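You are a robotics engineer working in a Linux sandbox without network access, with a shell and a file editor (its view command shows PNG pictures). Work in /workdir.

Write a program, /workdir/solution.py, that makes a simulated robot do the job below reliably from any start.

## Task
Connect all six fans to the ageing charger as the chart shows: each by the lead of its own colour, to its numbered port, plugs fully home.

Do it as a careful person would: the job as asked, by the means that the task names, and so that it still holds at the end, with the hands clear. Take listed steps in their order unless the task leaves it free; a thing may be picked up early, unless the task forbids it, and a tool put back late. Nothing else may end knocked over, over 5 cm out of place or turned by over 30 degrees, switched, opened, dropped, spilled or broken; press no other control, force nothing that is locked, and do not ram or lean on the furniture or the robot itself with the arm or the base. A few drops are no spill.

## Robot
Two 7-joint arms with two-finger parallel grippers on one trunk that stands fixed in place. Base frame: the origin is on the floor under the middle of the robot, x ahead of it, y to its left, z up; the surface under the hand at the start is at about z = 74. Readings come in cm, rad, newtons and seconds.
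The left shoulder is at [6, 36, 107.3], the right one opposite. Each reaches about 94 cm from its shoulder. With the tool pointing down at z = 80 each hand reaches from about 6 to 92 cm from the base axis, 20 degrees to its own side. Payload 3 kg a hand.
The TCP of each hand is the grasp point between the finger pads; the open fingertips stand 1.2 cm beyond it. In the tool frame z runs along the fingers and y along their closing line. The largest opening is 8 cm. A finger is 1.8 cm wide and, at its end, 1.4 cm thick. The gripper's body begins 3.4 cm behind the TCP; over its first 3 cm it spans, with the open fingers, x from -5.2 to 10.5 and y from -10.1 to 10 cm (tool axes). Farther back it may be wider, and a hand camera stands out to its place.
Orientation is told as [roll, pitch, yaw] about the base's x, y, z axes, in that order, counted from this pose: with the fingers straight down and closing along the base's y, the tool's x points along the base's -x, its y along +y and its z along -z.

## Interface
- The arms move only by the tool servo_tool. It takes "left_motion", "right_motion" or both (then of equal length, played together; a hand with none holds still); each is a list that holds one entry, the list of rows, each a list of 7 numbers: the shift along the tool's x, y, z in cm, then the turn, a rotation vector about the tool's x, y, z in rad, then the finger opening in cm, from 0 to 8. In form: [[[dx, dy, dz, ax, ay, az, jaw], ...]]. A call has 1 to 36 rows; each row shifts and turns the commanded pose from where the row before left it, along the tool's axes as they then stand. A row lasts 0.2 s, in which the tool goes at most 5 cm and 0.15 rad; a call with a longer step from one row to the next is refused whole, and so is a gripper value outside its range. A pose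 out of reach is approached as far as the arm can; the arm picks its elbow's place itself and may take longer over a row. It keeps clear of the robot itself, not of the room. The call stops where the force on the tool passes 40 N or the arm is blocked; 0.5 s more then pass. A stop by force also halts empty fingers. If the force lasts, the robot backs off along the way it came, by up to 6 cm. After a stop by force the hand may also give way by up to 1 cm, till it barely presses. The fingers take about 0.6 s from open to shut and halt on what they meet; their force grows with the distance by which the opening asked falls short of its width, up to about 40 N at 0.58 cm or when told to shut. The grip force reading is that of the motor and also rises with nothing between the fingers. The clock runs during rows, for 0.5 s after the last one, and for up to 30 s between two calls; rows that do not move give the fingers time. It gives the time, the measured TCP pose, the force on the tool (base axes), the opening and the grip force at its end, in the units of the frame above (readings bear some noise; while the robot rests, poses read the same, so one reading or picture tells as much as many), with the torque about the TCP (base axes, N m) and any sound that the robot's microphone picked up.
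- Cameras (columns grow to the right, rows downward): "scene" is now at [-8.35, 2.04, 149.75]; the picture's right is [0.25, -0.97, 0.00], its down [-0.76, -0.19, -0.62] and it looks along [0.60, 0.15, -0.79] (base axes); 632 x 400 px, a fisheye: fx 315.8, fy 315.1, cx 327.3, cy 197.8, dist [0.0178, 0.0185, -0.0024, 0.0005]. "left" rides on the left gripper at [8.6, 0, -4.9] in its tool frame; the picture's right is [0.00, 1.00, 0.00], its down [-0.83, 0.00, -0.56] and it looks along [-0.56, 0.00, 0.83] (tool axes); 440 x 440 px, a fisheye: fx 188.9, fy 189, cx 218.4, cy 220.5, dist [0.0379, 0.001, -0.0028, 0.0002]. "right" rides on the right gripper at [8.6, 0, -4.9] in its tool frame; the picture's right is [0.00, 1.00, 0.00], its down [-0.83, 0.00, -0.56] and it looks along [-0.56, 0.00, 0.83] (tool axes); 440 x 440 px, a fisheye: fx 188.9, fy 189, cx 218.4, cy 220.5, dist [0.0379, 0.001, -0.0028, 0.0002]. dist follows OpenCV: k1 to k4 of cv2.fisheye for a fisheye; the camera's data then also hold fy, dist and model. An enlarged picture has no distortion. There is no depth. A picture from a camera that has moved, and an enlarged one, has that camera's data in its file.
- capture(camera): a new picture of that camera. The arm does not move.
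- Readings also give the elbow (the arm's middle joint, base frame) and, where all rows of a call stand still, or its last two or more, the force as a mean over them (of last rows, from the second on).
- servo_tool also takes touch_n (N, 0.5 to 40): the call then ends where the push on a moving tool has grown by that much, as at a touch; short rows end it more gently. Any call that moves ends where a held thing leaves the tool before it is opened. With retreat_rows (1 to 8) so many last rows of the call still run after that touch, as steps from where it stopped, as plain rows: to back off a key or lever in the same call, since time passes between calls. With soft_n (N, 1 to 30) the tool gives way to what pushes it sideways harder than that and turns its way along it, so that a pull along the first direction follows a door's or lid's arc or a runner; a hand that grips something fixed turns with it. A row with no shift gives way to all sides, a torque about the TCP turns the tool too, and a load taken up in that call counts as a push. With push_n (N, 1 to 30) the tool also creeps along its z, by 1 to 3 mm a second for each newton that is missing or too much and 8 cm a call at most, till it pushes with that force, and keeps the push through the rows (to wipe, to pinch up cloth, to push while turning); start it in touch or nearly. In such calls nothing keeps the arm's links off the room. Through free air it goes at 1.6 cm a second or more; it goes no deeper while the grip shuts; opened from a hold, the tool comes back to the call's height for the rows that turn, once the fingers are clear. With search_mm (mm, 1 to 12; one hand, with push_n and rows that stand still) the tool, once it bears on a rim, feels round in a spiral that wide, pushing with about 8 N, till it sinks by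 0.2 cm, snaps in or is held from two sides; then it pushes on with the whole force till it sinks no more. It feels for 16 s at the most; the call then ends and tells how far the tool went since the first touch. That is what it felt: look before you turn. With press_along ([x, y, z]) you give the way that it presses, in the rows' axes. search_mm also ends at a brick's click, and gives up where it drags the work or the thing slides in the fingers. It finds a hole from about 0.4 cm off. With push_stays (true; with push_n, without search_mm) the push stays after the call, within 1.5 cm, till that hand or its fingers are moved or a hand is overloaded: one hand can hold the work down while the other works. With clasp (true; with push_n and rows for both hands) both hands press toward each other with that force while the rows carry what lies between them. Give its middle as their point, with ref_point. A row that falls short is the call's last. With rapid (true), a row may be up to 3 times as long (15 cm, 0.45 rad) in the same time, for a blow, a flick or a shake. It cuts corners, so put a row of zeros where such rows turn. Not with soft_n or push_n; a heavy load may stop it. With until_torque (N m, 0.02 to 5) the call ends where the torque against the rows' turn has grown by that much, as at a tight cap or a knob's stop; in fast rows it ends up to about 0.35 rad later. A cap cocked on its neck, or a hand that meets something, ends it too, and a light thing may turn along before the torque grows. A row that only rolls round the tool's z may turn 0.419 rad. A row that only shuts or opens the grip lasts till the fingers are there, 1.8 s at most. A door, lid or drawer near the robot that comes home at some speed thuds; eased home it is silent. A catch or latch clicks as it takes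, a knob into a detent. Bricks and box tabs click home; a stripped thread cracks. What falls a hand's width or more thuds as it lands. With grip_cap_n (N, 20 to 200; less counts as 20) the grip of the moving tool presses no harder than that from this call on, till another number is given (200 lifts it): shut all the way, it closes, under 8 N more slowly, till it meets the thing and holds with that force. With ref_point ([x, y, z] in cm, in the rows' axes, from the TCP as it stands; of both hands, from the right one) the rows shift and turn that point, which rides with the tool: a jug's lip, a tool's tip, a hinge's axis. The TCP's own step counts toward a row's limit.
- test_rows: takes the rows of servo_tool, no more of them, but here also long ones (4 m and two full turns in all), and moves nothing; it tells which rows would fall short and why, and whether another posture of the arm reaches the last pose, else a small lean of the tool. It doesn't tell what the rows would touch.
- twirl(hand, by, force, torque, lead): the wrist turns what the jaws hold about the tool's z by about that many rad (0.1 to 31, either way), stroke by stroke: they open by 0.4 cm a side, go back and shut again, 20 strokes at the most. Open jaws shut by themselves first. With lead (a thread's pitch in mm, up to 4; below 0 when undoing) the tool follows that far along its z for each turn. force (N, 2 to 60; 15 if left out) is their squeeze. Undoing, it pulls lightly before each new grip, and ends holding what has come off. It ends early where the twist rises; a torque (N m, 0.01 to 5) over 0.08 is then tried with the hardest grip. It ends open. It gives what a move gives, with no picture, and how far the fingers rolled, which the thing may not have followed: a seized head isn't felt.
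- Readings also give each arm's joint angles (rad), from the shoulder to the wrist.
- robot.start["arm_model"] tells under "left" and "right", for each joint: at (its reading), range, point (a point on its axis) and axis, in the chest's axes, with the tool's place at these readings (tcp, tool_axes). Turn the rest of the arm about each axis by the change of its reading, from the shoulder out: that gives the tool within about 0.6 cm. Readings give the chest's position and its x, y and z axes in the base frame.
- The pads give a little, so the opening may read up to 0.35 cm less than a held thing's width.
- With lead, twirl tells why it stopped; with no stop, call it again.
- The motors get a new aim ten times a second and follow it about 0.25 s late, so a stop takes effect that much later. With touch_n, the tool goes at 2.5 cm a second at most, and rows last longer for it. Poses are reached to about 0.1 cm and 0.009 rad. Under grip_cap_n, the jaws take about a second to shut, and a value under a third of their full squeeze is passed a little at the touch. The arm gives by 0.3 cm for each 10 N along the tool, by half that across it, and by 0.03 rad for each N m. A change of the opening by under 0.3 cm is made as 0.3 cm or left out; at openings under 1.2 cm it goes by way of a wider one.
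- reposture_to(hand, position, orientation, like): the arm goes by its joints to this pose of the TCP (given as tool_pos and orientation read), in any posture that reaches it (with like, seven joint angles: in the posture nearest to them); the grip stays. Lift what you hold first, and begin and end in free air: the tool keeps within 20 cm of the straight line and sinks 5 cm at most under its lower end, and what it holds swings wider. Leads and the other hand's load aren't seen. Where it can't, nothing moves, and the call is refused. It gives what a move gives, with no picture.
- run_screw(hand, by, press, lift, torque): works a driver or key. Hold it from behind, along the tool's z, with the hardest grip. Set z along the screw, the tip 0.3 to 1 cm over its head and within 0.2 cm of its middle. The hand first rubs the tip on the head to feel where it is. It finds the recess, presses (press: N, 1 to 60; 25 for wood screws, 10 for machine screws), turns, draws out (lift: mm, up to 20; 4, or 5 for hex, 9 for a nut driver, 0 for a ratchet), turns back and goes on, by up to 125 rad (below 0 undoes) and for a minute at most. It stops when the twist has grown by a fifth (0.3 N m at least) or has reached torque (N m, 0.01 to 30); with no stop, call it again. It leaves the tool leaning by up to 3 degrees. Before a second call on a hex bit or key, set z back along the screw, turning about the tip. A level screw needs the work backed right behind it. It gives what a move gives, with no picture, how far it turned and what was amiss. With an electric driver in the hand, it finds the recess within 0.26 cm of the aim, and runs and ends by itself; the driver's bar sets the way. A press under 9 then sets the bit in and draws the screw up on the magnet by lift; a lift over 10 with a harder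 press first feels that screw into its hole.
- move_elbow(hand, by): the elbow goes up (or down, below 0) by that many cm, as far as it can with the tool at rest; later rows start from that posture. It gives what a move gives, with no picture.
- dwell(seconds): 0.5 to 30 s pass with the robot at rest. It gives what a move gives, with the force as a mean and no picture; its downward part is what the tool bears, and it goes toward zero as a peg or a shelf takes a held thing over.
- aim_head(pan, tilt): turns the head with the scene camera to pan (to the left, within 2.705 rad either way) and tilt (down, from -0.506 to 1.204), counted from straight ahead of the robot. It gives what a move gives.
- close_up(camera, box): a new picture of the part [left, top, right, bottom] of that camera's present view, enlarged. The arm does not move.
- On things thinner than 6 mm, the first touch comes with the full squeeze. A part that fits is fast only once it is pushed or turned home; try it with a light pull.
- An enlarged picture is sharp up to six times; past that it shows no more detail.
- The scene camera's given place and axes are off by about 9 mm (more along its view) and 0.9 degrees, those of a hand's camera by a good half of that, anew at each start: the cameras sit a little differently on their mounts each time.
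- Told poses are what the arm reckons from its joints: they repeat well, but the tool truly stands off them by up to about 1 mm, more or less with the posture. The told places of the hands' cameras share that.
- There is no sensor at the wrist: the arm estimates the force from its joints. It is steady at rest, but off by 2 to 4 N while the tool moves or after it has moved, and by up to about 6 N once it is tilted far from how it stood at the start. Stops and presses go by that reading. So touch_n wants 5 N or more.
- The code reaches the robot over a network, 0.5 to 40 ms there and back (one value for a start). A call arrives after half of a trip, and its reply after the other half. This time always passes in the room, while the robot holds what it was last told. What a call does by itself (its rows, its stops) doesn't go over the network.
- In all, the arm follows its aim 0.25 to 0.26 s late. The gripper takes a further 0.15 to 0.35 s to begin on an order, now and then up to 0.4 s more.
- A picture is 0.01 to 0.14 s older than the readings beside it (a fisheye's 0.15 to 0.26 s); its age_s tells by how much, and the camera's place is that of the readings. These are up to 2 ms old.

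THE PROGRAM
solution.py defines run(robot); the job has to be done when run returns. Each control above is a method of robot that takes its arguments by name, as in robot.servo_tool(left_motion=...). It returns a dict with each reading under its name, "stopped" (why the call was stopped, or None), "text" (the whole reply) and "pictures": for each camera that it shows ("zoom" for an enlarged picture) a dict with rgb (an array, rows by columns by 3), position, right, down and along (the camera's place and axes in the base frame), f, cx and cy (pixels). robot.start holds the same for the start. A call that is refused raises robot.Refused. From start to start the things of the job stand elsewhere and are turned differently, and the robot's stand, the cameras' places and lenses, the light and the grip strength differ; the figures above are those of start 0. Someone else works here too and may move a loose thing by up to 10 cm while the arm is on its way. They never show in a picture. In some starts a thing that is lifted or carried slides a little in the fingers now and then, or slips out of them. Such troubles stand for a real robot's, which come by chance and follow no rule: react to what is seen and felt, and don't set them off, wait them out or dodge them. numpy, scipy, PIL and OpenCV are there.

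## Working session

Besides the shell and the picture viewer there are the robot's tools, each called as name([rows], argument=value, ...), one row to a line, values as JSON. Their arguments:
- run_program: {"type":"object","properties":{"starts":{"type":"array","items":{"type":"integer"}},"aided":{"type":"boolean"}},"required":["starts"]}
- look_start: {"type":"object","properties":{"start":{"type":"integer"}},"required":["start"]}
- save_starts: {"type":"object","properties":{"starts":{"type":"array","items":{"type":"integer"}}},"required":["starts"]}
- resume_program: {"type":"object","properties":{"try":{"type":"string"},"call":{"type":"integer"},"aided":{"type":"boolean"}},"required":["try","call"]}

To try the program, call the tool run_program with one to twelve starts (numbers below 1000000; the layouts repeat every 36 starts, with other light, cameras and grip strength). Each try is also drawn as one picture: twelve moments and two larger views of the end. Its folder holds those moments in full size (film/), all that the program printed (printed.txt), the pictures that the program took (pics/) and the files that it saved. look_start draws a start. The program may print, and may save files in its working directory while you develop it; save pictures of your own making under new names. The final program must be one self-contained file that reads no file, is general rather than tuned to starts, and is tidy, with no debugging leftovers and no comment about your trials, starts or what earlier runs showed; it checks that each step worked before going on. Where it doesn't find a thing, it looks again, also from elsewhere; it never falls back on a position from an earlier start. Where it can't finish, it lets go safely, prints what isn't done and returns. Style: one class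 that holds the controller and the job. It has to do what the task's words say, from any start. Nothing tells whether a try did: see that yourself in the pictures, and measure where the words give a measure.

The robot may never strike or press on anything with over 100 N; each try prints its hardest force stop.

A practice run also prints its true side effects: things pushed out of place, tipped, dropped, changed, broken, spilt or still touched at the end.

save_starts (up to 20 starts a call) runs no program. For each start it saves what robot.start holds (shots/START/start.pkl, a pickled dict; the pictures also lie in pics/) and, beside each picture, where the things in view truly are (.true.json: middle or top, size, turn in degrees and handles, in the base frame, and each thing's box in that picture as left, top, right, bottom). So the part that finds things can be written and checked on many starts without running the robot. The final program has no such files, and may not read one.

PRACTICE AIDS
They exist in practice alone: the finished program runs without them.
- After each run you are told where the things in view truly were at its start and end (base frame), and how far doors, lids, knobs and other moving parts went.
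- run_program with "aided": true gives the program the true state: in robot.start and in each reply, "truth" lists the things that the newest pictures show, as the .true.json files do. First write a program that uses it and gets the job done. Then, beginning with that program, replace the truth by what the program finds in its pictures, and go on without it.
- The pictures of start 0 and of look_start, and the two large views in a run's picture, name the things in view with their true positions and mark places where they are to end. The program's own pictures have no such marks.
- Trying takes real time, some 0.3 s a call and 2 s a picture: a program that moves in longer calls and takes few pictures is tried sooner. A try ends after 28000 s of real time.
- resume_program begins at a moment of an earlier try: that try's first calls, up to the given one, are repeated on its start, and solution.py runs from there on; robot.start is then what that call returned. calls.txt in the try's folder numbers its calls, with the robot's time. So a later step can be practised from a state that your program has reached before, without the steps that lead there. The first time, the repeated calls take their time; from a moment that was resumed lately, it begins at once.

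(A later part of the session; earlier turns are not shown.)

```bash
cd /workdir && cat src/70_job.py && cat t10.py && cat t3.py && cat t7.py
```

```text
    # ---------------------------------------------------------------- the job

    def choose_hand(self, key):
        def cost(hand):
            grip = levelled(self.plugs[key], LAY_HEIGHT) @ pose(x=self.holds_for(key)[0])
            pick, port = self.overreach(hand, grip), self.overreach(hand, self.home(key))
            faults = 40 * (self.unable.get(key) == hand) + 20 * (pick > 0.8)
            faults += 15 * (not self.wrist_turns(hand, grip)) + 10 * (not self.reaches_port(hand, key))
            return faults + max(pick, port, -4) - 1.5 * (hand == self.active) + 0.01 * port

        return min(HANDS, key=cost)

    def hindrance(self, key, other):
        """How much plugging in one plug will drag another about, or hang a cable in the way of taking it."""
        port, plug = self.ports[key][:2, 3], inverse(self.bench) @ self.plugs[key]
        way = placed(plug, [-20, 0, 0])[:2] - port
        share = np.linspace(0, 1, 25)[:, None]
        end = way * 22 / np.linalg.norm(way)
        cable = port + (1 - share) ** 2 * [-3, 0] + 2 * share * (1 - share) * [-13, 0] + share ** 2 * end
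        grip = placed(inverse(self.bench) @ self.plugs[other], [-1, 0, 0])[:2]
        gap = np.linalg.norm(cable - grip, axis=1).min()
        hangs = np.exp(-(gap / 3.5) ** 2) * np.interp(grip[0], [-14, -9], [2.5, 0.7])
        if key[0] == other[0]:
            drags = 0.13 * max(abs(port[1] - plug[1, 3]) - 5, 0) + 0.3 * (key[1] == "wide")
        else:
            drags = 0.3 * ((grip[1] - port[1]) * (grip[1] - plug[1, 3]) < 0)
        return hangs + drags * np.interp(grip[0], [-13, -7], [0.8, 1.5])

    def next_plug(self):
        """The first plug of the order that hangs the fewest cables over plugs that are still loose."""
        keys = frozenset(key for key in self.plugs if self.attempts[key] < ATTEMPTS)
        hindrance = {pair: self.hindrance(*pair) for pair in itertools.permutations(keys, 2)}
        neighbours = {key: self.neighbours(key) for key in keys}

        def cost(first, rest):
            hemmed_in = len(neighbours[first] - rest) == 2
            return sum(hindrance[first, other] for other in rest - {first}) + 0.3 * hemmed_in + least(rest - {first})

        @functools.lru_cache(None)
        def least(rest):
            return min((cost(first, rest) for first in rest), default=0)

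        def bother(key):
            other_hand = self.choose_hand(key) != self.active
            return cost(key, keys) + 0.03 * other_hand + 0.7 * max(self.attempts[key] - 3, 0)

        return min(sorted(keys), default=None, key=bother)

    def search_table(self):
        """Looks over the table while a loose plug's place is unknown."""
        for hand in sorted(HANDS, key=lambda hand: hand != self.active):
            if len(self.plugs) + len(self.seated) < len(self.ports):
                self.map_leads(self.look_over(hand))

    def connect(self, key):
        """Makes one attempt at a plug: puts it in, or lays it where it is easier to take."""
        self.attempts[key] += 1
        views, hand = self.inspect(key), self.active
        if views is None:
            return
        if np.linalg.norm((self.plugs[key] - self.home(key))[:3, 3]) < 1:
            return self.seat(key)
        course, others = self.surroundings(views, key)
        self.note("keep", dict(plug=self.plugs[key], key=key, seated=set(self.seated)))
        grip = self.choose_grip(hand, key, course, others)
        self.unable[key] = None if grip else hand
        if grip is None:
            return
        along, target, opening, direct = grip
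        rest = levelled(target, LAY_HEIGHT) if direct else self.free_spot(hand, key, target)
        if not self.take(hand, key, target, opening, others):
            self.barred[key].append(along)
            return self.let_go(hand)
        lying = inverse(self.hand_pose(hand)) @ self.plugs[key]
        yaw = np.interp(self.overlap(key[1], lying), [0.5, 1], [angles(lying)[2], 0])
        held = pose(lying[0, 3], np.sin(yaw), lying[2, 3], pitch=angles(lying)[1], yaw=yaw)
        self.note("took", self.state[hand + "_grip_width"], held[:3, 3])
        ready = direct and self.holding(hand, key[1]) and self.fit_to_push(key, held)
        if not self.lift_out(hand, key, others) and ready and self.plug_in(hand, key, held):
            return self.seat(key)
        self.barred[key] = self.barred[key] + [along] if direct else []
        if self.state[hand + "_grip_width"] < 0.12:
            del self.plugs[key]
            return self.let_go(hand)
        self.plugs[key] = levelled(rest @ pose(x=self.trail(key, target)), 0.4)
        self.lay_down(hand, rest)

    def seat(self, key):
        self.seated.add(key)
        del self.plugs[key]

    def unfinished(self):
        return [key for key in itertools.product(COLOURS, ENDS) if key not in self.seated or key in self.slack]

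    def work(self):
        """Presses home what is slack, plugs in all that is loose, and checks the ports."""
        for key, (hand, plug) in self.slack.items():
            self.press_home(hand, key, plug)
        self.search_table()
        while (key := self.next_plug()) is not None:
            self.note("=====", key)
            self.connect(key)
            if self.in_doubt:
                self.check_ports()
            self.search_table()
        self.check_ports()

    def put_down(self, hand):
        """Leaves whatever the hand holds on the table before the bench."""
        if self.jaw[hand] == 0 and self.state[hand + "_grip_width"] > 0.12:
            self.move(hand, self.drawn_back(self.aim[hand], 2), step=1)
            self.lay_down(hand, levelled(self.aim[hand], LAY_HEIGHT))
        else:
            self.let_go(hand)

    def guarded(self, step):
        """Runs a step of the job; if that breaks off, the hand at work lets go safely."""
        try:
            return step()
        except Exception as trouble:
            self.note("TROUBLE", __import__("traceback").format_exc())
            print(f"A step broke off: {trouble!r}")
                self.put_down(self.active)
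            return False

    def run(self):
        if any(self.guarded(self.survey) for _ in range(3)):
            for _ in range(ROUNDS):
                if any(self.attempts[key] < ATTEMPTS for key in self.unfinished()):
                    self.guarded(self.work)
        if self.active:
            self.guarded(functools.partial(self.park, self.active))
        for colour, kind in self.unfinished():
            print(f"Not done: the {colour} lead is not fully home in {'the charger' if kind == 'wide' else 'its fan'}.")
        if not self.unfinished():
            print("All six fans are connected as the chart shows.")


def scoop(self, hand, key, side, play, lean, push):
    plug, (length, width, height) = self.plugs[key], PLUG_SIZE[key[1]]
    top = plug[2, 3] - TABLE_Z + np.abs(plug[2, 1:3]) @ [width, height] / 2
    level = levelled(plug @ pose(x=-0.4), top + 0.4) @ pose(y=-side * (width / 2 + 0.9))
    over = level @ pose(roll=side * lean) @ pose(z=FINGER_TIP)
    self.set_jaw(hand, 3)
    self.move(hand, lifted(over, SAFE_HEIGHT), pose(z=3) @ over, pose(z=1) @ over, over, jaw=width + play, settle=2)
    self.move(hand, pose(z=-1.2) @ over, step=0.2, touch_n=6, settle=1, pressing=True)
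    self.note("touch", self.hand_pose(hand)[2, 3] - TABLE_Z - FINGER_TIP, self.force(hand), self.state[hand + "_grip_width"])
    self.close_up(hand, self.box(plug, [-4, 3], [-3, 3], [0]))
    for part in range(3):
        self.aim[hand] = self.hand_pose(hand)
        self.move(hand, pose(*level[:3, 1] * 0.9 * side * width) @ self.aim[hand], step=0.1, push_n=push, settle=1, pressing=True)
        self.note("rolled", self.hand_pose(hand)[2, 3] - TABLE_Z - FINGER_TIP, self.force(hand), self.state[hand + "_grip_width"])
        self.close_up(hand, self.box(plug, [-4, 3], [-3, 3], [0]))
    self.aim[hand] = self.hand_pose(hand)
    self.note("shut", self.set_jaw(hand, 0))
    self.close_up(hand, self.box(plug, [-4, 3], [-3, 3], [0]))
    self.move(hand, levelled(self.aim[hand], 3), step=0.5, settle=3)
    self.note("lifted", self.state[hand + "_grip_width"])
    self.close_up(hand, self.box(self.hand_pose(hand), [-3, 3], [-2, 2], [-1]))
    self.move(hand, levelled(self.aim[hand], 1.6), step=0.5, settle=1)
    self.set_jaw(hand, 3)
    self.move(hand, pose(z=1.5) @ self.aim[hand], self.raised(hand, SAFE_HEIGHT), step=2.5)


def run(robot):
    job = Dev.resumed(robot, BLOB)
    job.posture = {"left": [0.269, -0.077, 0.087, 2.147, 0.007, 1.07, 0.353], "right": [0.045, -0.096, 0.054, 2.204, 0.005, 1.035, 0.098]}
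    key = job.next_plug()
    try:
        for how in ((-1, 0.03, 0.2, 7), (-1, 0.03, 0.2, 7), (1, 0.03, 0.2, 7), None):
            job.note("=====", key)
            if job.inspect(key) is None or how is None or abs(angles(job.plugs[key])[0]) < 0.3:
                break
            scoop(job, job.active, key, *how)
    finally:
        job.dump()


def run(robot):
    job = Dev(robot)
    t0 = time.time()
    try:
        job.tag = "survey"
        job.run()
        job.tag = "end"
        job.close_up("scene", job.box(job.bench, [-30, 5], [-36, 36], [0]), job.capture("scene"))
        print("seated", len(job.seated), "attempts", sum(job.attempts.values()), "real", round(time.time() - t0))
    finally:
        job.dump()


def run(robot):
    job = Dev.resumed(robot, BLOB)
    job.survey = lambda: True
    job.posture = {"left": [0.269, -0.077, 0.087, 2.147, 0.007, 1.07, 0.353], "right": [0.045, -0.096, 0.054, 2.204, 0.005, 1.035, 0.098]}
    t0 = time.time()
    try:
        job.run()
        job.tag = "end"
        job.close_up("scene", job.box(job.bench, [-30, 5], [-36, 36], [0]), job.capture("scene"))
        print("seated", len(job.seated), "attempts", sum(job.attempts.values()), "real", round(time.time() - t0))
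    finally:
        del job.survey
        job.dump()
```

```bash
cd /workdir && cat src/60_insert.py && cat src/40_fit.py
```

```text
    # ---------------------------------------------------------------- plugging in

    def holding(self, hand, kind):
        return -0.36 < self.state[hand + "_grip_width"] - PLUG_SIZE[kind][1] < 0.08

    @staticmethod
    def overlap(kind, held):
        """The length of a plug, from its rear, that the fingers reach along."""
        return FINGER_WIDTH / 2 + PLUG_SIZE[kind][0] / 2 - held[0, 3]

    def measure_held(self, hand, key, held, port):
        """Looks at the held plug and its port; returns its pose in the hand (None if it isn't there) and the view."""
        kind = key[1]
        corners = self.box(self.hand_pose(hand) @ held, [-2.8, 2.2], [-1.6, 1.6], [-0.8, 0.8])
        view = self.close_up(hand, np.concatenate([corners, self.box(port, [0], [-1.2, 1.2], [-0.8, 0.8])]))
        fingers, gap = view["hand"], self.state[hand + "_grip_width"]

        def hidden(points):
            rays = view["pose"][:3, 3] + (points - view["pose"][:3, 3]) * np.linspace(0.6, 1, 60)[:, None, None]
            x, y, z = np.moveaxis(placed(inverse(fingers), rays), -1, 0)
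            return ((np.abs(x) < 1.0) & (z > -1.3) & (np.abs(y) - gap / 2 > np.where(z < PAD_TOP, -0.1, 0.7))).any(0)

        best = None, 0.25
        for slide in (0, -0.5, -1, 0.4):
            guess, overlap = fingers @ held @ pose(x=slide), self.overlap(kind, held) - slide
            like = self.likeness(view, guess, key)
            if like is not None and best[1] < 0.85:
                roll = 0.01 if gap < PLUG_SIZE[kind][1] - 0.05 else 0.1
                trust = [0.15, 0.05, 0.04, roll, 0.025, np.interp(overlap, [0.5, 1], [0.06, 0.005])]
                pivot = (overlap - PLUG_SIZE[kind][0]) / 2
                plug, share = self.fit_plug([view], [like], guess, kind, trust, hidden, pivot)
                if share > best[1] + 0.15:
                    best = inverse(fingers) @ plug, share
                elif best[0] is None:
                    best = held, best[1]
        self.note("held", best[1], gap, *((best[0][:3, 3], angles(best[0])) if best[0] is not None else ()), "prior", held[:3, 3], angles(held))
        self.note("keep", dict(held=held, fit=held if best[0] is None else best[0], key=key))
        return best[0], view

    def push_on(self, hand, goal, first, limit, rim=-np.inf):
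        """Pushes toward a pose in short steps, steering against the arm's give, till a plug snaps in or meets the rim.

        Returns the depth that it reached before the push grew hard enough to slide a plug in the fingers.
        """
        ahead, trim, hardest, gently = self.bench[:3, 0], np.zeros(3), 0, first
        self.snapped = False
        for depth in np.arange(first, 1.9, 0.25):
            force = self.force(hand)
            miss = (goal - self.hand_pose(hand))[:3, 3] + 0.02 * (force - np.clip(force, -3, 3))
            trim += 0.75 * (miss - ahead * (miss @ ahead))
            stopped = self.move(hand, pose(*ahead * depth + trim) @ goal, step=0.13, settle=1, pressing=True)
            reached, hardest = (self.hand_pose(hand) - goal)[:3, 3] @ ahead, max(hardest, -self.force(hand) @ ahead)
            self.note("step", depth, (inverse(goal) @ self.hand_pose(hand))[:3, 3], angles(inverse(goal) @ self.hand_pose(hand))[1], self.force(hand), self.snapped)
            if hardest < 20:
                gently = reached
            too_hard = hardest > (11.5 if reached < rim else limit)
            if stopped or too_hard or reached > 0.45 or (self.snapped and depth > 0.5):
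                break
        self.note("push", [gently, hardest], (inverse(goal) @ self.hand_pose(hand))[:3, 3], self.force(hand), "snap" if self.snapped else None)
        self.move(hand, pose(*ahead * (reached + 0.15)) @ goal, step=0.5, settle=1, pressing=True)
        return gently

    def push_in(self, hand, key, held, port):
        """Pushes the held plug into the port from just before it; returns whether it is in far enough to stay."""
        metal = METAL[key[1]]
        goal = port @ pose(x=-PLUG_SIZE[key[1]][0] / 2) @ inverse(held)

        def at(depth):
            return pose(*port[:3, 0] * depth) @ goal

        self.move(hand, at(-metal - 0.5), step=0.8, settle=2)
        depth = self.push_on(hand, goal, -metal, 25, 0.18 - metal)
        if self.snapped or (key[1] == "wide" and depth > -0.5):
            return True
        self.move(hand, at(-metal - 1.5), step=0.5, settle=1, pressing=True)
        return False

    def withdraw(self, hand, key):
        """Slides the fingers off the plug in its port, presses it home if it has not snapped in yet, and rises."""
        opening = PLUG_SIZE[key[1]][1] + (0.2 if self.has_neighbour(key) else 0.6)
        self.set_jaw(hand, max(self.state[hand + "_grip_width"] + 0.33, opening))
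        if self.has_neighbour(key) or not self.snapped:
            back = placed(inverse(self.behind(key, 0.9)), self.aim[hand][:3, 3])[0]
            self.move(hand, self.drawn_back(self.aim[hand], back), step=0.4, settle=1, pressing=True)
            if not self.snapped:
                self.press_back(hand, key, True)
                self.in_doubt |= not self.snapped
        self.rise(hand)

    def fit_to_push(self, key, held):
        most = 0.65 if self.has_neighbour(key) else 2.3
        return np.abs(angles(held)).max() < 0.23 and 0.15 < self.overlap(key[1], held) < most

    def plug_in(self, hand, key, held):
        """Takes the held plug to its port and pushes it in; returns whether it is home."""
        kind = key[1]
        port = self.bench @ self.ports[key]
        standoff = port @ pose(x=-2.1 - METAL[kind] - PLUG_SIZE[kind][0] / 2)
        if self.move(hand, lifted(standoff @ inverse(held), CARRY_HEIGHT), step=3):
            return False
        for rise in (0.08, 0.25, -0.08):
            if self.move(hand, standoff @ inverse(held), step=1.5, settle=STILL) or not self.holding(hand, kind):
                return False
            held, view = self.measure_held(hand, key, held, port)
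            if held is None or not self.fit_to_push(key, held):
                return False
            mouth = self.find_port(view, port[:3, 3], kind, (0.35, 0.3))
            self.note("mouth", None if mouth is None else mouth - port[:3, 3])
            shift = np.zeros(3) if mouth is None else mouth - port[:3, 3]
            if self.push_in(hand, key, held, pose(*shift) @ port @ pose(z=rise)):
                self.withdraw(hand, key)
                return True
        return False

    def behind(self, key, gap):
        """The pose of the hand with the fingers that far behind a plug in its port."""
        return self.home(key) @ pose(-PLUG_SIZE[key[1]][0] / 2 - FINGER_WIDTH / 2 - gap, 0, 0.8)

    def press_back(self, hand, key, firmly):
        """Presses on the back of a plug in its port, with a finger either side of its sleeve."""
        self.move(hand, self.behind(key, 0.9), step=0.4, settle=1, pressing=True)
        self.set_jaw(hand, 0.72)
        self.note("pressing", key)
        self.push_on(hand, self.behind(key, 0), -0.25, 27 if firmly else 12)
        self.move(hand, self.behind(key, 0.7), step=0.6, settle=1, pressing=True)
        self.set_jaw(hand, 1.4)

    def press_home(self, hand, key, plug):
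        """Comes down astride the cable of a plug that was seen at this pose in its port, and presses it home."""
        self.use(hand)
        self.presses[key] += 1
        cable = placed(plug, [-PLUG_SIZE[key[1]][0] / 2 - FINGER_WIDTH / 2 - 1, 0, 0])
        before = pose(*cable, yaw=angles(self.bench)[2]) @ pose(z=0.8)
        way = self.raised(hand, SAFE_HEIGHT), lifted(before, SAFE_HEIGHT), before @ pose(z=2.5)
        if not (self.move(hand, *way, jaw=1.6) or self.move(hand, before, step=0.4, touch_n=7, settle=1)):
            self.press_back(hand, key, self.seat_error(key, plug)[0] > 0.05)
        self.rise(hand)

    def seat_error(self, key, plug):
        """How far a plug stands out of its port, how far beside its middle, and how far it is askew."""
        off, nose = inverse(self.home(key)) @ plug, [PLUG_SIZE[key[1]][0] / 2, 0, 0]
        front = placed(off, nose) - nose
        return -front[0], np.abs(front[1:]).max(), np.abs(angles(off)[1:]).max()

    def fit_seated(self, views, key):
        """The pose of a plug in its port, judged by its rear; None if it isn't there."""
        home = self.home(key)
        likes = [self.likeness(view, home, key) for view in views]
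        if any(like is None for like in likes):
            return None
        for out in (0, 0.55):
            plug, share = self.fit_plug(views, likes, home @ pose(x=-out), key[1], [0.3, 0.1, 0.1, 0.05, 0.1, 0.1],
                                        lambda points: placed(inverse(home), points)[:, 0] > 0.3)
            self.note("seat", key, share, placed(inverse(home) @ plug, [PLUG_SIZE[key[1]][0] / 2, 0, 0]) - [PLUG_SIZE[key[1]][0] / 2, 0, 0], angles(inverse(home) @ plug))
            if share > 0.5 and self.seat_error(key, plug)[1] < 0.5:
                return plug
        return None

    def check_group(self, keys, ports, distance, sides):
        """Looks at the plugs in a group of ports and marks those that need a press; returns those it doesn't see."""
        middle = np.mean(ports, 0) - [1.5, 0, 0]
        hand = min(HANDS, key=lambda hand: self.overreach(hand, self.bench @ pose(*middle)))
        self.use(hand)
        views, unseen = [], []
        for aside in sides:
            self.hover(hand, placed(self.bench, [-distance, middle[1] + aside, 18]))
            views.append(self.close_up(hand, [self.box(self.home(key), [-3, 2], [-2, 2], [0]) for key in keys]))
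        for key in keys:
            plug = self.fit_seated(views, key)
            if plug is None:
                unseen.append(key)
                continue
            out, _, askew = self.seat_error(key, plug)
            if max(out - 0.05, askew - 0.08) > 0.04 * self.presses[key]:
                self.slack[key] = hand, plug
        return unseen

    def check_ports(self):
        """Looks at all plugs that should be in, twice where in doubt; a missing one will be sought below its port."""
        self.slack, self.in_doubt = {}, False
        for ports in (FAN_PORTS[:3], CHARGER_PORTS[:3], CHARGER_PORTS[3:], FAN_PORTS[3:]):
            keys = [key for key in self.seated if tuple(self.ports[key][:3, 3]) in ports]
            for distance, sides in ((6, (-4, 4)), (10, (-7, 7))):
                if keys:
                    keys = self.check_group(keys, ports, distance, sides)
            for key in keys:
                self.seated.remove(key)
                self.plugs[key] = levelled(self.home(key) @ pose(x=-2), 0.4)

    # ---------------------------------------------------------------- a plug's exact pose

    @staticmethod
    def shells(kind):
        """Points on the plug's rounded body, on its sleeve, and round the cable that leaves it."""
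        half = np.array(PLUG_SIZE[kind]) / 2
        ways = grid(*[np.linspace(0, 1, 4)] * 3).reshape(-1, 3)
        ways = ways[ways.max(1) == 1]
        corner = half - ROUNDING + ROUNDING * ways / np.linalg.norm(ways, axis=1, keepdims=True)
        body = np.concatenate([corner * signs for signs in itertools.product((1, -1), repeat=3)])
        ring = np.array([[0, np.cos(turn), np.sin(turn)] for turn in np.linspace(0, 2 * np.pi, 24, endpoint=False)])
        sleeve, cable = (np.concatenate([ring * radius - [half[0] + back, 0, 0] for back, radius in ends])
                         for ends in (((0, 0.3), (0.8, 0.24)), ((0.75, 0.27), (3, 0.7))))
        return body, sleeve, cable

    def outline(self, view, plug, kind):
        """Points of the plug, in its own axes, that lie on its outline in a view, and the outline's normals."""
        shells = self.shells(kind)
        pixels = [self.project(view, placed(plug, shell)).astype(np.float32) for shell in shells]
        hulls = [cv2.convexHull(spots, returnPoints=False)[:, 0] for spots in pixels]
        points, normals = [], []
        for part, count in ((0, 80), (1, 24)):
            ring = np.append(hulls[part], hulls[part][0])
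            others = [pixels[other][hulls[other]] for other in range(len(shells)) if other != part]
            edges = np.diff(pixels[part][ring], axis=0)
            run = np.append(0, np.cumsum(np.linalg.norm(edges, axis=1)))
            for at in np.linspace(0, run[-1], count, endpoint=False):
                point = [np.interp(at, run, axis) for axis in shells[part][ring].T]
                spot = tuple(float(np.interp(at, run, axis)) for axis in pixels[part][ring].T)
                if all(cv2.pointPolygonTest(other, spot, True) < -3 for other in others):
                    edge = edges[np.searchsorted(run, at, "right") - 1]
                    points.append(point)
                    normals.append(np.array([edge[1], -edge[0]]) / np.linalg.norm(edge))
        return np.array(points), np.array(normals)

    def likeness(self, view, plug, key):
        """How much each pixel looks like the plug that is near this pose; None if nothing there has its colour."""
        colour, kind = key
        bright, tint = self.tints(view)
        core = self.box(plug, *(np.linspace(-0.45, 0.45, 7) * size for size in PLUG_SIZE[kind]))
        pixels = self.project(view, core)[None]
        brights, tints = self.sample(bright, pixels)[0], self.sample(tint, pixels)[0]
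        if colour == "white":
            own = (np.linalg.norm(tints, axis=1) < 0.22) & (brights > 0.75 * np.percentile(brights, 85))
        else:
            own = self.hue_match(tints, 3.0, colour) > 0.5
        if own.mean() < 0.15:
            return None
        level, usual = np.median(brights[own]), np.median(tints[own], 0)
        if colour == "white":
            return np.exp(-((tint - usual) ** 2).sum(2) / 0.2 ** 2) * np.clip((bright / level - 0.42) / 0.45, 0, 1)
        strength = np.linalg.norm(usual)
        along = tint @ usual / strength
        across = np.maximum((tint ** 2).sum(2) - along ** 2, 0)
        return (np.exp(-across / (0.1 + 0.08 * strength) ** 2) * np.clip((along / strength - 0.3) / 0.5, 0, 1)
                * np.clip(bright / level / 0.3, 0, 1)).astype(np.float32)

    def edges(self, view, like, plug, kind, reach, hidden):
        """Pairs points of the plug's outline with the edges that the view shows within reach of them."""
        points, normals = self.outline(view, plug, kind)
        shown = ~hidden(placed(plug, points)) if hidden else np.ones(len(points), bool)
        points, normals = points[shown], normals[shown]
        pixels = self.project(view, placed(plug, points))
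        scale = view["f"] / placed(inverse(view["pose"]), plug[:3, 3])[2]
        steps = np.arange(-reach * scale - 3, reach * scale + 3, 0.25)
        lines = pixels[:, None] + normals[:, None] * steps[:, None]
        colours = self.sample(view["rgb"].astype(np.float32), lines)
        slope = np.linalg.norm(ndimage.gaussian_filter1d(colours, 4, axis=1, order=1), axis=2)
        inside = self.sample(like, lines)
        fall = np.nan_to_num(np.clip(inside[:, :-24] - inside[:, 24:], 0, 1))
        score = slope[:, 12:-12] * np.minimum(fall, 0.5) * np.exp(-(steps[12:-12] / scale / reach) ** 2)
        rows, best = np.arange(len(points)), score.argmax(1)
        clear = fall[rows, best] > 0.15
        return points[clear], normals[clear] / scale, lines[rows, best + 12][clear], len(points)

    def fit_plug(self, views, likes, plug, kind, trust, hidden=None, pivot=0.0):
        """Fits the plug's outline to the views; returns its pose and the share of the outline that is borne out."""
        def moved(values):
            return plug @ pose(x=pivot) @ pose(*values) @ pose(x=-pivot)

        def gaps(values):
            return np.concatenate([((self.project(view, placed(moved(values), points)) - pixels) * normals).sum(1)
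                                   for view, (points, normals, pixels, _) in zip(views, found)])

        def misses(values):
            scaled = gaps(values) / (reach / 4)
            return np.append(np.sign(scaled) * np.sqrt(np.log1p(scaled ** 2)), values / trust)

        values = np.zeros(6)
        for reach in (0.4, 0.3, 0.2, 0.12, 0.08):
            found = [self.edges(view, like, moved(values), kind, reach, hidden) for view, like in zip(views, likes)]
            values = least_squares(misses, values, x_scale="jac", ftol=1e-4).x
        return moved(values), (np.abs(gaps(values)) < 0.04).sum() / max(1, sum(count for *_, count in found))

    def rough_fit(self, views, guess, key):
        """Shifts a plug's pose, along the first view's ray and sideways, to where all views show its colour."""
        core = grid(*(np.linspace(-0.45, 0.45, 5) * size for size in PLUG_SIZE[key[1]])).reshape(-1, 3)
        masks = [np.interp(self.loose_mask(view, key[0]), [0, 0.4, 1], [-1.5, 0.8, 1]).astype(np.float32)
                 for view in views]

        def likeliest(guesses):
            points = np.array([placed(guess, core) for guess in guesses])
            score = sum(self.seen_at(view, points, mask).mean(1) for view, mask in zip(views, masks))
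            return guesses[(score - 0.4 * np.abs(np.array(guesses)[:, 2, 0])).argmax()]

        for rises in (np.arange(-0.15, 9, 0.25), np.arange(-0.45, 0.46, 0.15)):
            ray = views[0]["pose"][:3, 3] - guess[:3, 3]
            guess = likeliest([pose(*ray / ray[2] * rise + guess[:3, 3], *angles(guess) + [0, pitch, 0])
                               for rise in rises for pitch in (0, 0.25, -0.25, 0.5, -0.5)])
            level = levelled(guess, guess[2, 3] - TABLE_Z)
            guess = likeliest([pose(*placed(level, [x, y, 0]), *angles(guess) + [0, 0, yaw])
                               for x in (0, 0.25, -0.25, 0.5, -0.5, 1, -1) for y in (0, 0.2, -0.2, 0.4, -0.4)
                               for yaw in (0, 0.15, -0.15, 0.3, -0.3)])
        return guess

    def fit_lying(self, views, rough, key):
        """The pose of a loose plug from several views, and the share of its outline that they bear out."""
        best = rough, 0.0
        for roll, yaw in ((0, 0), (0, np.pi), (0.8, 0), (-0.8, 0), (1.5, 0), (1.5, np.pi)):
            guess = self.rough_fit(views, rough @ pose(roll=roll, yaw=yaw), key)
            likes = [self.likeness(view, guess, key) for view in views]
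            if any(like is None for like in likes):
                continue
            for view, like in zip(views, likes):
                like[~np.isin(self.labels(view, guess, key), [BARE, ITSELF, COLOURS.index(key[0])])] = np.nan
            plug, share = self.fit_plug(views, likes, guess, key[1], [1, 1, 1, 0.3, 0.3, 0.3])
            if share > best[1] + 0.05:
                best = plug @ pose(roll=np.pi * (plug[2, 2] < 0)), share
            if best[1] > 0.9:
                break
        return best
```

```bash
cd /workdir && cat devtail.py && cat mkres.py && cat tmp/edge.py && cat mv.py && cat brief.py && ls runs | tail -30
```

```text
import pickle, time, zlib, base64, copy
np.set_printoptions(precision=3, suppress=True, linewidth=200)


class Dev(ChargerJob):
    def __init__(self, robot):
        super().__init__(robot)
        self.calls = 0
        self.begin(robot)

    def begin(self, robot):
        self.robot, self.state = robot, robot.start
        self.log, self.snaps, self.tag = [], {}, ""
        self.out = open("notes.txt", "w")

    @classmethod
    def resumed(cls, robot, blob):
        job = cls.__new__(cls)
        job.__dict__.update(pickle.loads(zlib.decompress(base64.b64decode(blob))))
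        job.begin(robot)
        return job

    def snap(self):
        data = {k: v for k, v in self.__dict__.items() if k not in ("robot", "note", "out", "log", "snaps", "state", "survey")}
        data["lens"] = {h: dict(l, rgb=np.zeros_like(l["rgb"])) for h, l in self.lens.items()}
        self.snaps[self.calls] = base64.b64encode(zlib.compress(pickle.dumps(data))).decode()

    def call(self, control, **arguments):
        self.calls += 1
        stopped = super().call(control, **arguments)
        if self.state.get("heard") and "snap" not in str(self.state["heard"]):
            self.note("heard", self.state["heard"])
        if stopped:
            self.note("stopped", stopped[:18], "LIMIT" if "limit" in stopped else "touch" if "as much" in stopped else stopped[18:150], arguments.get("touch_n"))
            if "blocked" in stopped and self.active:
                self.note("joints", self.state[self.active + "_joint angles"], self.state[self.active + "_elbow"])
        return stopped

    def note(self, *items):
        if items[0] == "keep":
            return self.log[-1].update(items[1])
        if items[0] == "=====":
            self.tag = " ".join(items[1])
            items += (self.state["left_elbow"][2], self.state["right_elbow"][2])
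            self.snap()
        self.out.write(" ".join(map(str, [f"{self.state['t']:.0f} #{self.calls}", *[round(float(i), 3) if isinstance(i, (float, np.floating)) else i for i in items]])) + '\n')
        self.out.flush()

    def as_view(self, camera, picture):
        view = super().as_view(camera, picture)
        self.calls += 1
        self.log.append(dict(view, tag=self.tag, bench=self.bench, t=self.state["t"], call=self.calls, width=self.state.get(camera + "_grip_width")))
        return view

    def dump(self):
        data = {k: v for k, v in self.__dict__.items() if k not in ("robot", "note", "out")}
        pickle.dump(data, open("log.pkl", "wb"))
# mkres.py run call tail : build a resume program
import sys,pickle,subprocess,glob
run,call,tail=sys.argv[1],int(sys.argv[2]),sys.argv[3]
d=pickle.load(open(f'runs/{run}/log.pkl','rb'))
print(sorted(d['snaps']))
open('tmp/tail.py','w').write(f'\nBLOB = "{d["snaps"][call]}"\n'+open(tail).read())
subprocess.run(['./build.sh','tmp/tail.py'])
import glob,re,numpy as np,collections
n=0
for f in sorted(glob.glob('runs/0[34]*/notes.txt')):
    if not re.search(r'runs/0(3[2-9]|4)',f): continue
    seq=collections.defaultdict(list); key=None
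    for l in open(f):
        l=l.replace('np.float64','')
        m=re.search(r"===== \('(\w+)', '(\w+)'\)",l)
        if m: key=m[1]+m[2][0].upper(); seq[key].append(dict(call=l.split()[1]))
        if key is None: continue
        cur=seq[key][-1]
        m=re.search(r"inspect \(.*?\) (\w+) (\S+) \[(.*?)\] \[(.*?)\]",l)
        if m and float(m[2])>0.45: cur['p']=np.array(m[3].split(),float); cur['a']=np.array(m[4].split(),float)
        m=re.search(r" took (\S+)",l)
        if m: cur['w']=float(m[1])
        m=re.search(r" lay \[(.*?)\] (\S+)",l)
        if m: cur['lay']=(np.array(m[1].split(),float),float(m[2]))
        if 'snap' in l and ' push ' in l: cur['ok']=1
    for k,s in seq.items():
        if any('a' in c and abs(c['a'][0])>0.65 for c in s):
            n+=1
            print(f[5:-10],k,' '.join((f"r{c['a'][0]:.1f}(y{c['a'][2]:.1f})" if 'a' in c else '?')+(f"w{c['w']:.1f}" if 'w' in c else '')+(f">{c['lay'][1]:.1f}" if 'lay' in c else '')+(' OK' if 'ok' in c else '')+' |' for c in s[:9]), len(s))
print(n)
# mv.py run size cols call,call,... | tagprefix[:slice]
import sys,pickle,numpy as np,cv2,glob,os
from PIL import Image
run,size,cols,sel=sys.argv[1],int(sys.argv[2]),int(sys.argv[3]),sys.argv[4]
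if '_' not in run: run=sorted(glob.glob(f'runs/*_start{run}'))[-1][5:]
calls=[l.split() for l in open(f'runs/{run}/calls.txt')]
pics=sorted(glob.glob(f'runs/{run}/pics/*.png'),key=lambda f:int(os.path.basename(f).split('_')[0]))
pics=[f for f in pics if not os.path.basename(f).startswith('000')]
shots=[int(c[0]) for c in calls if c[3] in('close_up','capture')]
by=dict(zip(shots[-len(pics):],pics))
want=[]
for s in sel.split(','):
    if '-' in s: a,b=map(int,s.split('-')); want+=[c for c in by if a<=c<=b]
    else: want.append(max(c for c in by if c<=int(s)))
ims=[]
for c in want:
    im=np.array(Image.open(by[c]).convert('RGB')); k=size/max(im.shape[:2])
    im=cv2.resize(im,None,fx=k,fy=k,interpolation=cv2.INTER_AREA if k<1 else cv2.INTER_CUBIC)
    cv2.putText(im,str(c),(4,14),0,0.5,(255,255,0),1,cv2.LINE_AA); ims.append(im)
from dev import montage
montage(ims,'tmp/m.png',cols=cols); print(run,want,len(shots),len(pics))
# brief.py run : one line per attempt
import sys,re,glob
ALL='-a' in sys.argv
def show(cur):
    t=' '.join(cur)
    if t and (ALL or re.search(r'FAIL|\+|lay|\[|seat|NOMOUTH|down',t) or not t.endswith('ok')): print(t)
for run in [a for a in sys.argv[1:] if a!='-a']:
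    if '_' not in run: run=sorted(glob.glob(f'runs/*_start{run}'))[-1][5:]
    print('##',run); cur=[]
    def num(t): return [float(x) for x in re.findall(r"-?\d+\.\d*(?:e-?\d+)?",t)]
    def f(t,idx,d=2):
        v=num(t); return ' '.join(f"{v[i]:.{d}f}" for i in idx if i<len(v))
    for l in open(f'runs/{run}/notes.txt'):
        w=l.split()
        if len(w)<3 or not w[1].startswith('#'): continue
        k=w[2]; rest=' '.join(w[3:]).replace('np.float64','').replace('np.','')
        if k=='=====':
            show(cur)
            cur=[w[1],re.sub(r"[(),'\d.]",'',rest).strip().replace('narrow','N').replace('wide','W')]
        elif k=='inspect': cur.append(f"{w[5][0].upper()} s{f(rest,[0])} @{f(rest,[1,2,3],1)} rpy {f(rest,[4,5,6],1)}")
        elif k=='grip': cur.append(f"| g {f(rest,[0,1,2],1)}{'' if 'True' in rest else ' INDIRECT'}"+(f" skew{f(rest,[6],1)}" if len(num(rest))>6 and abs(num(rest)[6])>.1 else ''))
        elif k=='entry': cur+=[] if rest=='None' else [f"entry {f(rest,[0,1],1)}"]
        elif k=='down': cur+=[f"down {f(rest,[3,4,5])}"] if max(abs(x) for x in num(rest)[3:])>0.12 else []
        elif k=='took': cur.append(f"w{f(rest,[0])}")
        elif k=='held': cur.append(f"| h s{f(rest,[0])} {f(rest,[2,4])} rpy {f(rest,[5,6,7])}")
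        elif k=='mouth': cur+=['NOMOUTH'] if rest=='None' else []
        elif k=='push': cur.append((f"{f(rest,[2])}{' snap' if 'snap' in rest else ''}]" if cur[-1].startswith('[press') and not cur[-1].endswith(']') else f"| p {f(rest,[0,2])} {f(rest,[1],0)}N "+('ok' if 'snap' in rest else 'FAIL')))
        elif k=='pressing': cur.append(f"[press {w[3][2:5]}{w[4][1]}")
        elif k=='step': pass
        elif k=='pads': cur+=[f'[PADS {f(rest,[0,1])}]'] if max(num(rest)[:2])>0.03 else []
        elif k=='unhook': cur+=[f'unhook{f(rest,[0],1)}'] if abs(num(rest)[0])>0.1 else []
        elif k=='press': cur.append(f"[press {w[3][2:5]}{w[4][1]} {f(rest,[0])}{' snap' if 'snap' in rest else ''}]")
        elif k=='harder': cur.append('+')
        elif k=='anchor': cur.append(f"anchor {f(rest,[0,1,2],0)}{' tangled' if 'True' in rest else ''}")
        elif k=='lay': cur.append(f"| lay {f(rest,[0,1,3],1)}")
        elif k=='seat':
            v=num(rest)
            if v[0]<0.7 or abs(v[1])>0.14 or max(abs(v[5]),abs(v[6]))>0.125: cur.append(f"\n     {w[1]} seat {w[3][2:-2]} {w[4][1]} s{f(rest,[0,1,2,3,5,6])}")
        elif k in('calibrate','fans'): pass
        else: cur.append(f"[{w[1]} {k} {rest[:70]}]".replace('stopped stopped in','stop'))
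    show(cur)
043_start154
044_start18
044_start19
044_start192
044_start20
044_start21
044_start22
044_start23
044_start24
044_start25
045_start361
045_start365
045_start366
045_start370
045_start371
045_start372
045_start373
045_start377
045_start378
045_start379
045_start383
045_start384
046_start370
047_start379
048_start370
049_start379
050_start370
051_start370
052_start370
053_start379
```

```bash
cd /workdir && python3 tmp/edge.py; cat src/30_find.py
```

```text
032_start46 greenW r0.0(y1.2)w0.2>1.1 | ? | r0.9(y2.5)w0.8>1.2 | r-1.5(y2.2)w0.8>1.2 | r-1.5(y2.2) | r-1.5(y2.2) | r1.1(y2.3) | r-1.6(y2.2) | r1.5(y2.2) | 12
032_start46 blueW r-0.0(y-0.4)w1.5>-0.3 | r-0.3(y0.3)w0.2>0.5 | r1.6(y-0.5) | r-1.6(y-0.5)w0.8>0.5 | r0.0(y0.7) | r0.0(y0.9)w1.5>0.8 | r-0.0(y0.9)w1.5 OK | 7
032_start46 blueN ? | ? | ? | r0.8(y0.8) | ? | ? | ? | r0.2(y-1.6) | ? | 10
038_start82 whiteN r-0.7(y0.5)w1.1>0.3 | r-0.2(y0.4)w1.1 OK | 2
038_start82 purpleN r0.0(y0.1)w0.4>0.1 | r-0.1(y0.3)w0.1>0.3 | r1.6(y0.2)w0.7>-1.0 | r-1.3(y-1.3)w0.6>-1.1 | r-0.6(y-1.3)w1.3>-1.3 | r-0.5(y-1.2)w1.3>-1.2 | r-0.8(y-1.2)w0.6>-1.2 | r-0.8(y-1.4)w1.2>-1.2 | r-0.1(y-1.4)w1.1 OK | 9
042_start154 pinkN r0.0(y0.1)w1.1 OK | r1.4(y-0.9)w0.6>1.2 | r-1.3(y-2.5) | ? | r1.5(y-2.8) | ? | r1.5(y-2.8)w0.2>-1.2 | ? | r-1.4(y-2.7)w0.2>-1.2 | 14
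042_start154 greenW r0.0(y0.9) | r0.1(y0.9)w0.2>0.9 | r1.5(y0.7)w0.8>1.2 | r-0.1(y2.1)w2.8>1.2 | r-0.3(y2.2) | r-0.3(y2.2)w1.6>1.2 | r-1.3(y1.8)w0.8>1.2 | r-1.3(y2.0)w0.8>1.2 | r-1.5(y2.2)w0.8>1.2 | 11
044_start192 whiteN r-0.7(y0.4)w1.1>1.0 | r0.0(y1.2)w1.1 OK | 2
044_start192 whiteW r-0.7(y0.4)w1.5>0.6 | r-0.6(y0.7)w1.5 OK | 2
045_start370 pinkN ? | r1.6(y-3.1)w0.3>-0.5 | r1.3(y-0.2)w0.7>1.0 | r1.3(y0.9)w0.2>1.2 | r1.4(y1.1)w0.7>1.2 | ? | r1.5(y1.0)w0.7>1.2 | r-1.5(y1.2)w0.7>1.2 | r1.5(y1.2)w0.7>1.2 | 16
045_start377 purpleN r-0.0(y-0.3)w0.3>-0.3 | r0.4(y-0.7)w0.2 | r1.4(y2.5)w0.3>0.6 | r-0.0(y-1.9)w1.1 OK | 4
045_start379 greenN r-0.0(y0.1)w0.2>1.1 | r-0.0(y0.9)w1.1 OK | ? | r0.2(y1.1)w0.6>1.1 | r1.3(y1.1)w0.6>0.5 | r0.7(y1.2)w1.2>1.2 | r0.7(y1.9)w1.2>1.2 | r0.4(y2.2)w1.2>-1.2 | r1.0(y-0.8)w0.6>-1.2 | 16
045_start379 yellowW r0.0(y0.9) | r-0.0(y0.8)w0.2>0.8 | r-0.0(y1.9) | r-0.0(y1.5)w0.2>1.0 | r-0.0(y1.1) | r0.0(y1.1)w0.2>0.8 | r-1.0(y0.6) | r0.9(y2.2) | r0.3(y1.6)w1.5>0.8 | 11
045_start379 pinkW r-0.0(y-0.8)w0.2>-1.0 | r-1.0(y-1.7)w0.2>-0.5 | r1.5(y-0.4)w0.8>-0.5 | r1.5(y-0.5)w0.8>-1.2 | r1.6(y-1.0)w0.8>-1.2 | r1.4(y-1.7)w0.8>-1.2 | r1.6(y-1.9)w0.8>-1.2 | ? | r1.5(y-1.7)w0.8>-1.2 | 16
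046_start370 pinkN r1.4(y-0.2)w0.7>1.0 | r1.3(y1.0)w0.2>1.2 | r1.5(y1.1)w0.7>1.2 | r0.9(y0.9)w0.7>1.2 | 4
047_start379 pinkW r1.5(y-0.4) | r0.2(y-0.7) | 2
048_start370 pinkN r-1.5(y1.2) | r1.3(y1.2) | r-1.3(y1.3) | r-1.5(y1.3) | r-1.3(y1.3) | 5
17

    # ---------------------------------------------------------------- loose plugs

    def tints(self, view):
        """Each pixel's brightness, and its colour as a departure from the table's grey."""
        rgb = cv2.GaussianBlur(view["rgb"].astype(np.float32), (0, 0), 0.7) * self.balance[view["camera"]]
        bright = rgb.mean(2)
        return bright, (rgb - bright[..., None]) / (bright[..., None] + 6)

    @staticmethod
    def hue_match(tint, lit, colour):
        way = np.array(LEAD_COLOURS[colour]) / np.mean(LEAD_COLOURS[colour]) - 1
        along = tint @ way / np.linalg.norm(way)
        across = np.sqrt(np.maximum((tint ** 2).sum(-1) - along ** 2, 0))
        share = along * lit / np.linalg.norm(way) / np.mean(LEAD_COLOURS[colour])
        match = np.clip((along - 1.5 * across - 0.06) / 0.1, 0, 1) * np.clip((share - 0.2) / 0.4, 0, 1)
        return match.astype(np.float32)

    def read_table(self, view):
        """Adds to a view of the table the masks of each lead's colour and of all that is not bare table."""
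        rows, columns = view["rgb"].shape[:2]
        pixels = grid(np.arange(4, rows, 8), np.arange(4, columns, 8))[..., ::-1]
        ahead = self.on_bench(self.on_plane(view, pixels, self.bench[:3, 3], self.bench[:3, 2]))[..., 0]
        bare = (ahead > -33) & (ahead < -0.5)
        coarse = cv2.blur(view["rgb"].astype(np.float32), (4, 4))[4::8, 4::8]
        grey = np.median(coarse[bare] if bare.any() else coarse.reshape(-1, 3), 0) + 1
        self.balance[view["camera"]] = grey.mean() / grey
        bright, tint = self.tints(view)
        table = ndimage.percentile_filter(np.where(bare, coarse.mean(2), grey.mean()), 40, size=25)
        lit = bright / (cv2.resize(table, (columns, rows)) + 1)
        strength = np.linalg.norm(tint, axis=2)
        view["masks"] = {colour: self.hue_match(tint, lit, colour) for colour in COLOURS if colour != "white"}
        view["masks"]["white"] = np.clip((lit - 1.25) / 0.35, 0, 1) * np.clip((0.24 - strength) / 0.08, 0, 1)
        view["clutter"] = np.maximum(np.clip((lit - 1.25) / 0.35, 0, 1), np.clip((strength - 0.12) / 0.1, 0, 1))
        return view

    def cover(self, view, plug, kind, margin, metal=False):
        """The pixels that a plug's body, or its metal, takes up."""
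        length, width, height = np.array(PLUG_SIZE[kind]) / 2 + margin
        span = [length - 2 * margin, length + METAL[kind]] if metal else [-length, length]
        corners = self.project(view, self.box(plug, span, [-width, width], [-height, height]))
        hull = cv2.convexHull(np.clip(corners, -3000, 3000).round().astype(np.int32))
        return cv2.fillConvexPoly(np.zeros(view["rgb"].shape[:2], np.uint8), hull, 1) > 0

    def labels(self, view, plug, key):
        """What each pixel shows: a lead (by its colour's index), the bare table, or the plug at that pose itself."""
        masks = np.array([view["masks"][colour] for colour in COLOURS])
        label = np.where(masks.max(0) > 0.5, masks.argmax(0), BARE)
        label[self.cover(view, plug, key[1], 0.1) & np.isin(label, [BARE, COLOURS.index(key[0])])] = ITSELF
        label[self.cover(view, plug, key[1], 0.1, metal=True) & (label == COLOURS.index("white"))] = ITSELF
        return label

    def loose_mask(self, view, colour):
        """The mask of a lead without its seated plugs; undecided where another lead may hide it."""
        mask = np.maximum(view["masks"][colour], 0.45 * np.max([view["masks"][other] for other in COLOURS], 0))
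        for kind in ENDS:
            if (colour, kind) in self.seated:
                mask[self.cover(view, self.home((colour, kind)), kind, 0.4)] = 0
        return mask

    def top_view(self, views, layer, frame, xs, ys):
        """The mean of a mask of several views, laid out on a plane; below zero where none sees it."""
        points = placed(frame, grid(xs, ys, [0.0])[:, :, 0])
        layers = np.array([self.seen_at(view, points, layer(view), np.nan) for view in views])
        count = np.isfinite(layers).sum(0)
        return np.where(count > 0, np.nansum(layers, 0) / np.maximum(count, 1), -1).astype(np.float32)

    @staticmethod
    def stencil(kind, yaw, cell):
        length, width, _ = PLUG_SIZE[kind]
        span = np.arange(-int(3.2 / cell), int(3.2 / cell) + 1) * cell
        x, y, _ = np.moveaxis(placed(pose(yaw=-yaw), grid(span, span, [0.0])[:, :, 0]), -1, 0)
        beyond = np.maximum(np.abs(x) - length / 2, np.abs(y) - width / 2)
        body = np.clip(0.5 - beyond / cell, 0, 1)
        tail = (x < -length / 2) & (x > -length / 2 - 1.6) & (np.abs(y) < 0.25)
        nose = (x > length / 2 + METAL[kind] + 0.2) & (x < 3.1) & (np.abs(y) < 0.3)
        margin = (1 - body) * (beyond < 0.45) * (np.abs(y) > np.where(x < 0, 0.4, width / 2))
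        parts = (0.8, body), (0.2, tail), (-0.8, margin), (-0.2, nose)
        return sum(weight * part / part.sum() for weight, part in parts).astype(np.float32)

    def spot_plugs(self, views, colour, kinds, xs, ys, height=0.5):
        """The likeliest poses of these ends of a lead, within a patch of the bench's table."""
        cell, frame = xs[1] - xs[0], self.bench @ pose(z=height)
        mask = np.maximum(self.top_view(views, lambda view: self.loose_mask(view, colour), frame, xs, ys), 0)
        mask[xs > -0.4] = 0
        yaws = np.radians(np.arange(-180, 180, 8))
        scores = np.array([[cv2.filter2D(mask, -1, self.stencil(kind, yaw, cell), borderType=cv2.BORDER_CONSTANT)
                            for yaw in yaws] for kind in kinds])
        spots = placed(frame, grid(xs, ys, [0.0])[:, :, 0])

        def near(point, radius):
            return np.linalg.norm((spots - point)[..., :2], axis=2) < radius

        best, blobs = scores.max(1) - 0.5, []
        for point in itertools.chain(*(self.missed[colour, kind] for kind in kinds)):
            best[:, near(point, 3.5)] *= 0.3
        while len(blobs) < len(kinds) and best.max() > 0:
            middle = spots[np.unravel_index(best.max(0).argmax(), mask.shape)]
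            peaks = [np.unravel_index(np.where(near(middle, 0.6), layer, -2).argmax(), mask.shape) for layer in best]
            blobs.append([(best[index, i, j], frame @ pose(xs[i], ys[j], yaw=yaws[scores[index, :, i, j].argmax()]))
                          for index, (i, j) in enumerate(peaks)])
            _, plug = max(blobs[-1], key=lambda blob: blob[0])
            best[:, near(middle, 1.8) | near(placed(plug, [-2.4, 0, 0]), 1.1)] = -1
        if not blobs:
            return {}
        pairs = zip(*linear_sum_assignment([[-score for score, _ in blob] for blob in blobs]))
        return {(colour, kinds[index]): blobs[blob][index][1] for blob, index in pairs}

    def loose_ends(self, colour):
        return [kind for kind in ENDS if (colour, kind) not in self.seated]

    def hover(self, hand, point):
        """Brings the hand's camera over a point, with the fingers well above the bench."""
        eye = self.on_bench(point)
        target = self.bench @ pose(min(eye[0], -5), *eye[1:], pitch=-0.1) @ pose(*-self.mount[hand][:3, 3])
        self.travel(hand, self.within_reach(hand, target), SAFE_HEIGHT)

    def look_over(self, hand):
        """Views of the table on the hand's side, from high up."""
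        self.use(hand)
        self.hover(hand, placed(self.bench, [-17, 17 * SIDE[hand], 30]))
        patches = [self.box(self.bench, [-31, -15, 0], np.add(y, [-15, 0, 15]) * SIDE[hand], [0]) for y in (3, 30)]
        return [self.read_table(self.close_up(hand, patch)) for patch in patches]

    def map_leads(self, views):
        xs, ys = np.arange(-32, 0, 0.15), np.arange(-48, 48, 0.15)
        for colour in filter(self.loose_ends, COLOURS):
            self.plugs.update(self.spot_plugs(views, colour, self.loose_ends(colour), xs, ys))

    def look_at(self, hand, plug, offset, half, scale=1.0):
        """A close view of the table round a plug, from an offset along and across it."""
        spot = pose(*plug[:2, 3], TABLE_Z, yaw=np.clip(angles(plug)[2], -0.6, 0.6))
        self.hover(hand, placed(spot, np.multiply([*offset, 15], scale)))
        middle, span = pose(*placed(levelled(plug, 0.5), [-1.5, 0, 0])), [-half * scale, half * scale]
        return self.read_table(self.close_up(hand, self.box(middle, span, span, [0])))

    def spot_near(self, view, key, half):
        middle = self.on_bench(self.plugs[key][:3, 3])
        span = np.arange(-half, half, 0.1 if half < 8 else 0.15)
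        found = self.spot_plugs([view], key[0], self.loose_ends(key[0]), middle[0] + span, middle[1] + span)
        self.plugs.update(found)
        return key in found

    def home_in(self, key, scale):
        """Follows a plug with the camera till it is where it was expected; returns whether it is."""
        for _ in range(3):
            hand, expected = self.choose_hand(key), self.plugs[key]
            self.use(hand)
            if self.spot_near(self.look_at(hand, expected, (-2, 0), 7, scale), key, 7.5):
                if np.linalg.norm((self.plugs[key] - expected)[:2, 3]) < 2.5:
                    return True
            elif not self.spot_near(self.look_at(hand, expected, (-3.5, 0), 12, 1.3), key, 16):
                break
        return False

    def inspect(self, key):
        """Looks at a plug from three places, from farther off if it was missed before; returns the views, or None."""
        scale = (1.0, 1.45, 1.2, 1.7)[len(self.missed[key]) % 4]
        if self.home_in(key, scale):
            views = [self.look_at(self.active, self.plugs[key], offset, 5.3 * scale ** 0.5, scale)
                     for offset in ((-2, 0), (-8, 7.5), (-8, -7.5))]
            self.plugs[key], share = self.fit_lying(views, self.plugs[key], key)
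            self.note("inspect", key, self.active, share, self.on_bench(self.plugs[key][:3, 3]), angles(self.plugs[key]))
            if share > 0.45:
                self.missed[key].clear()
                return views
        self.missed[key].append(self.plugs.pop(key)[:3, 3])
        return None
```

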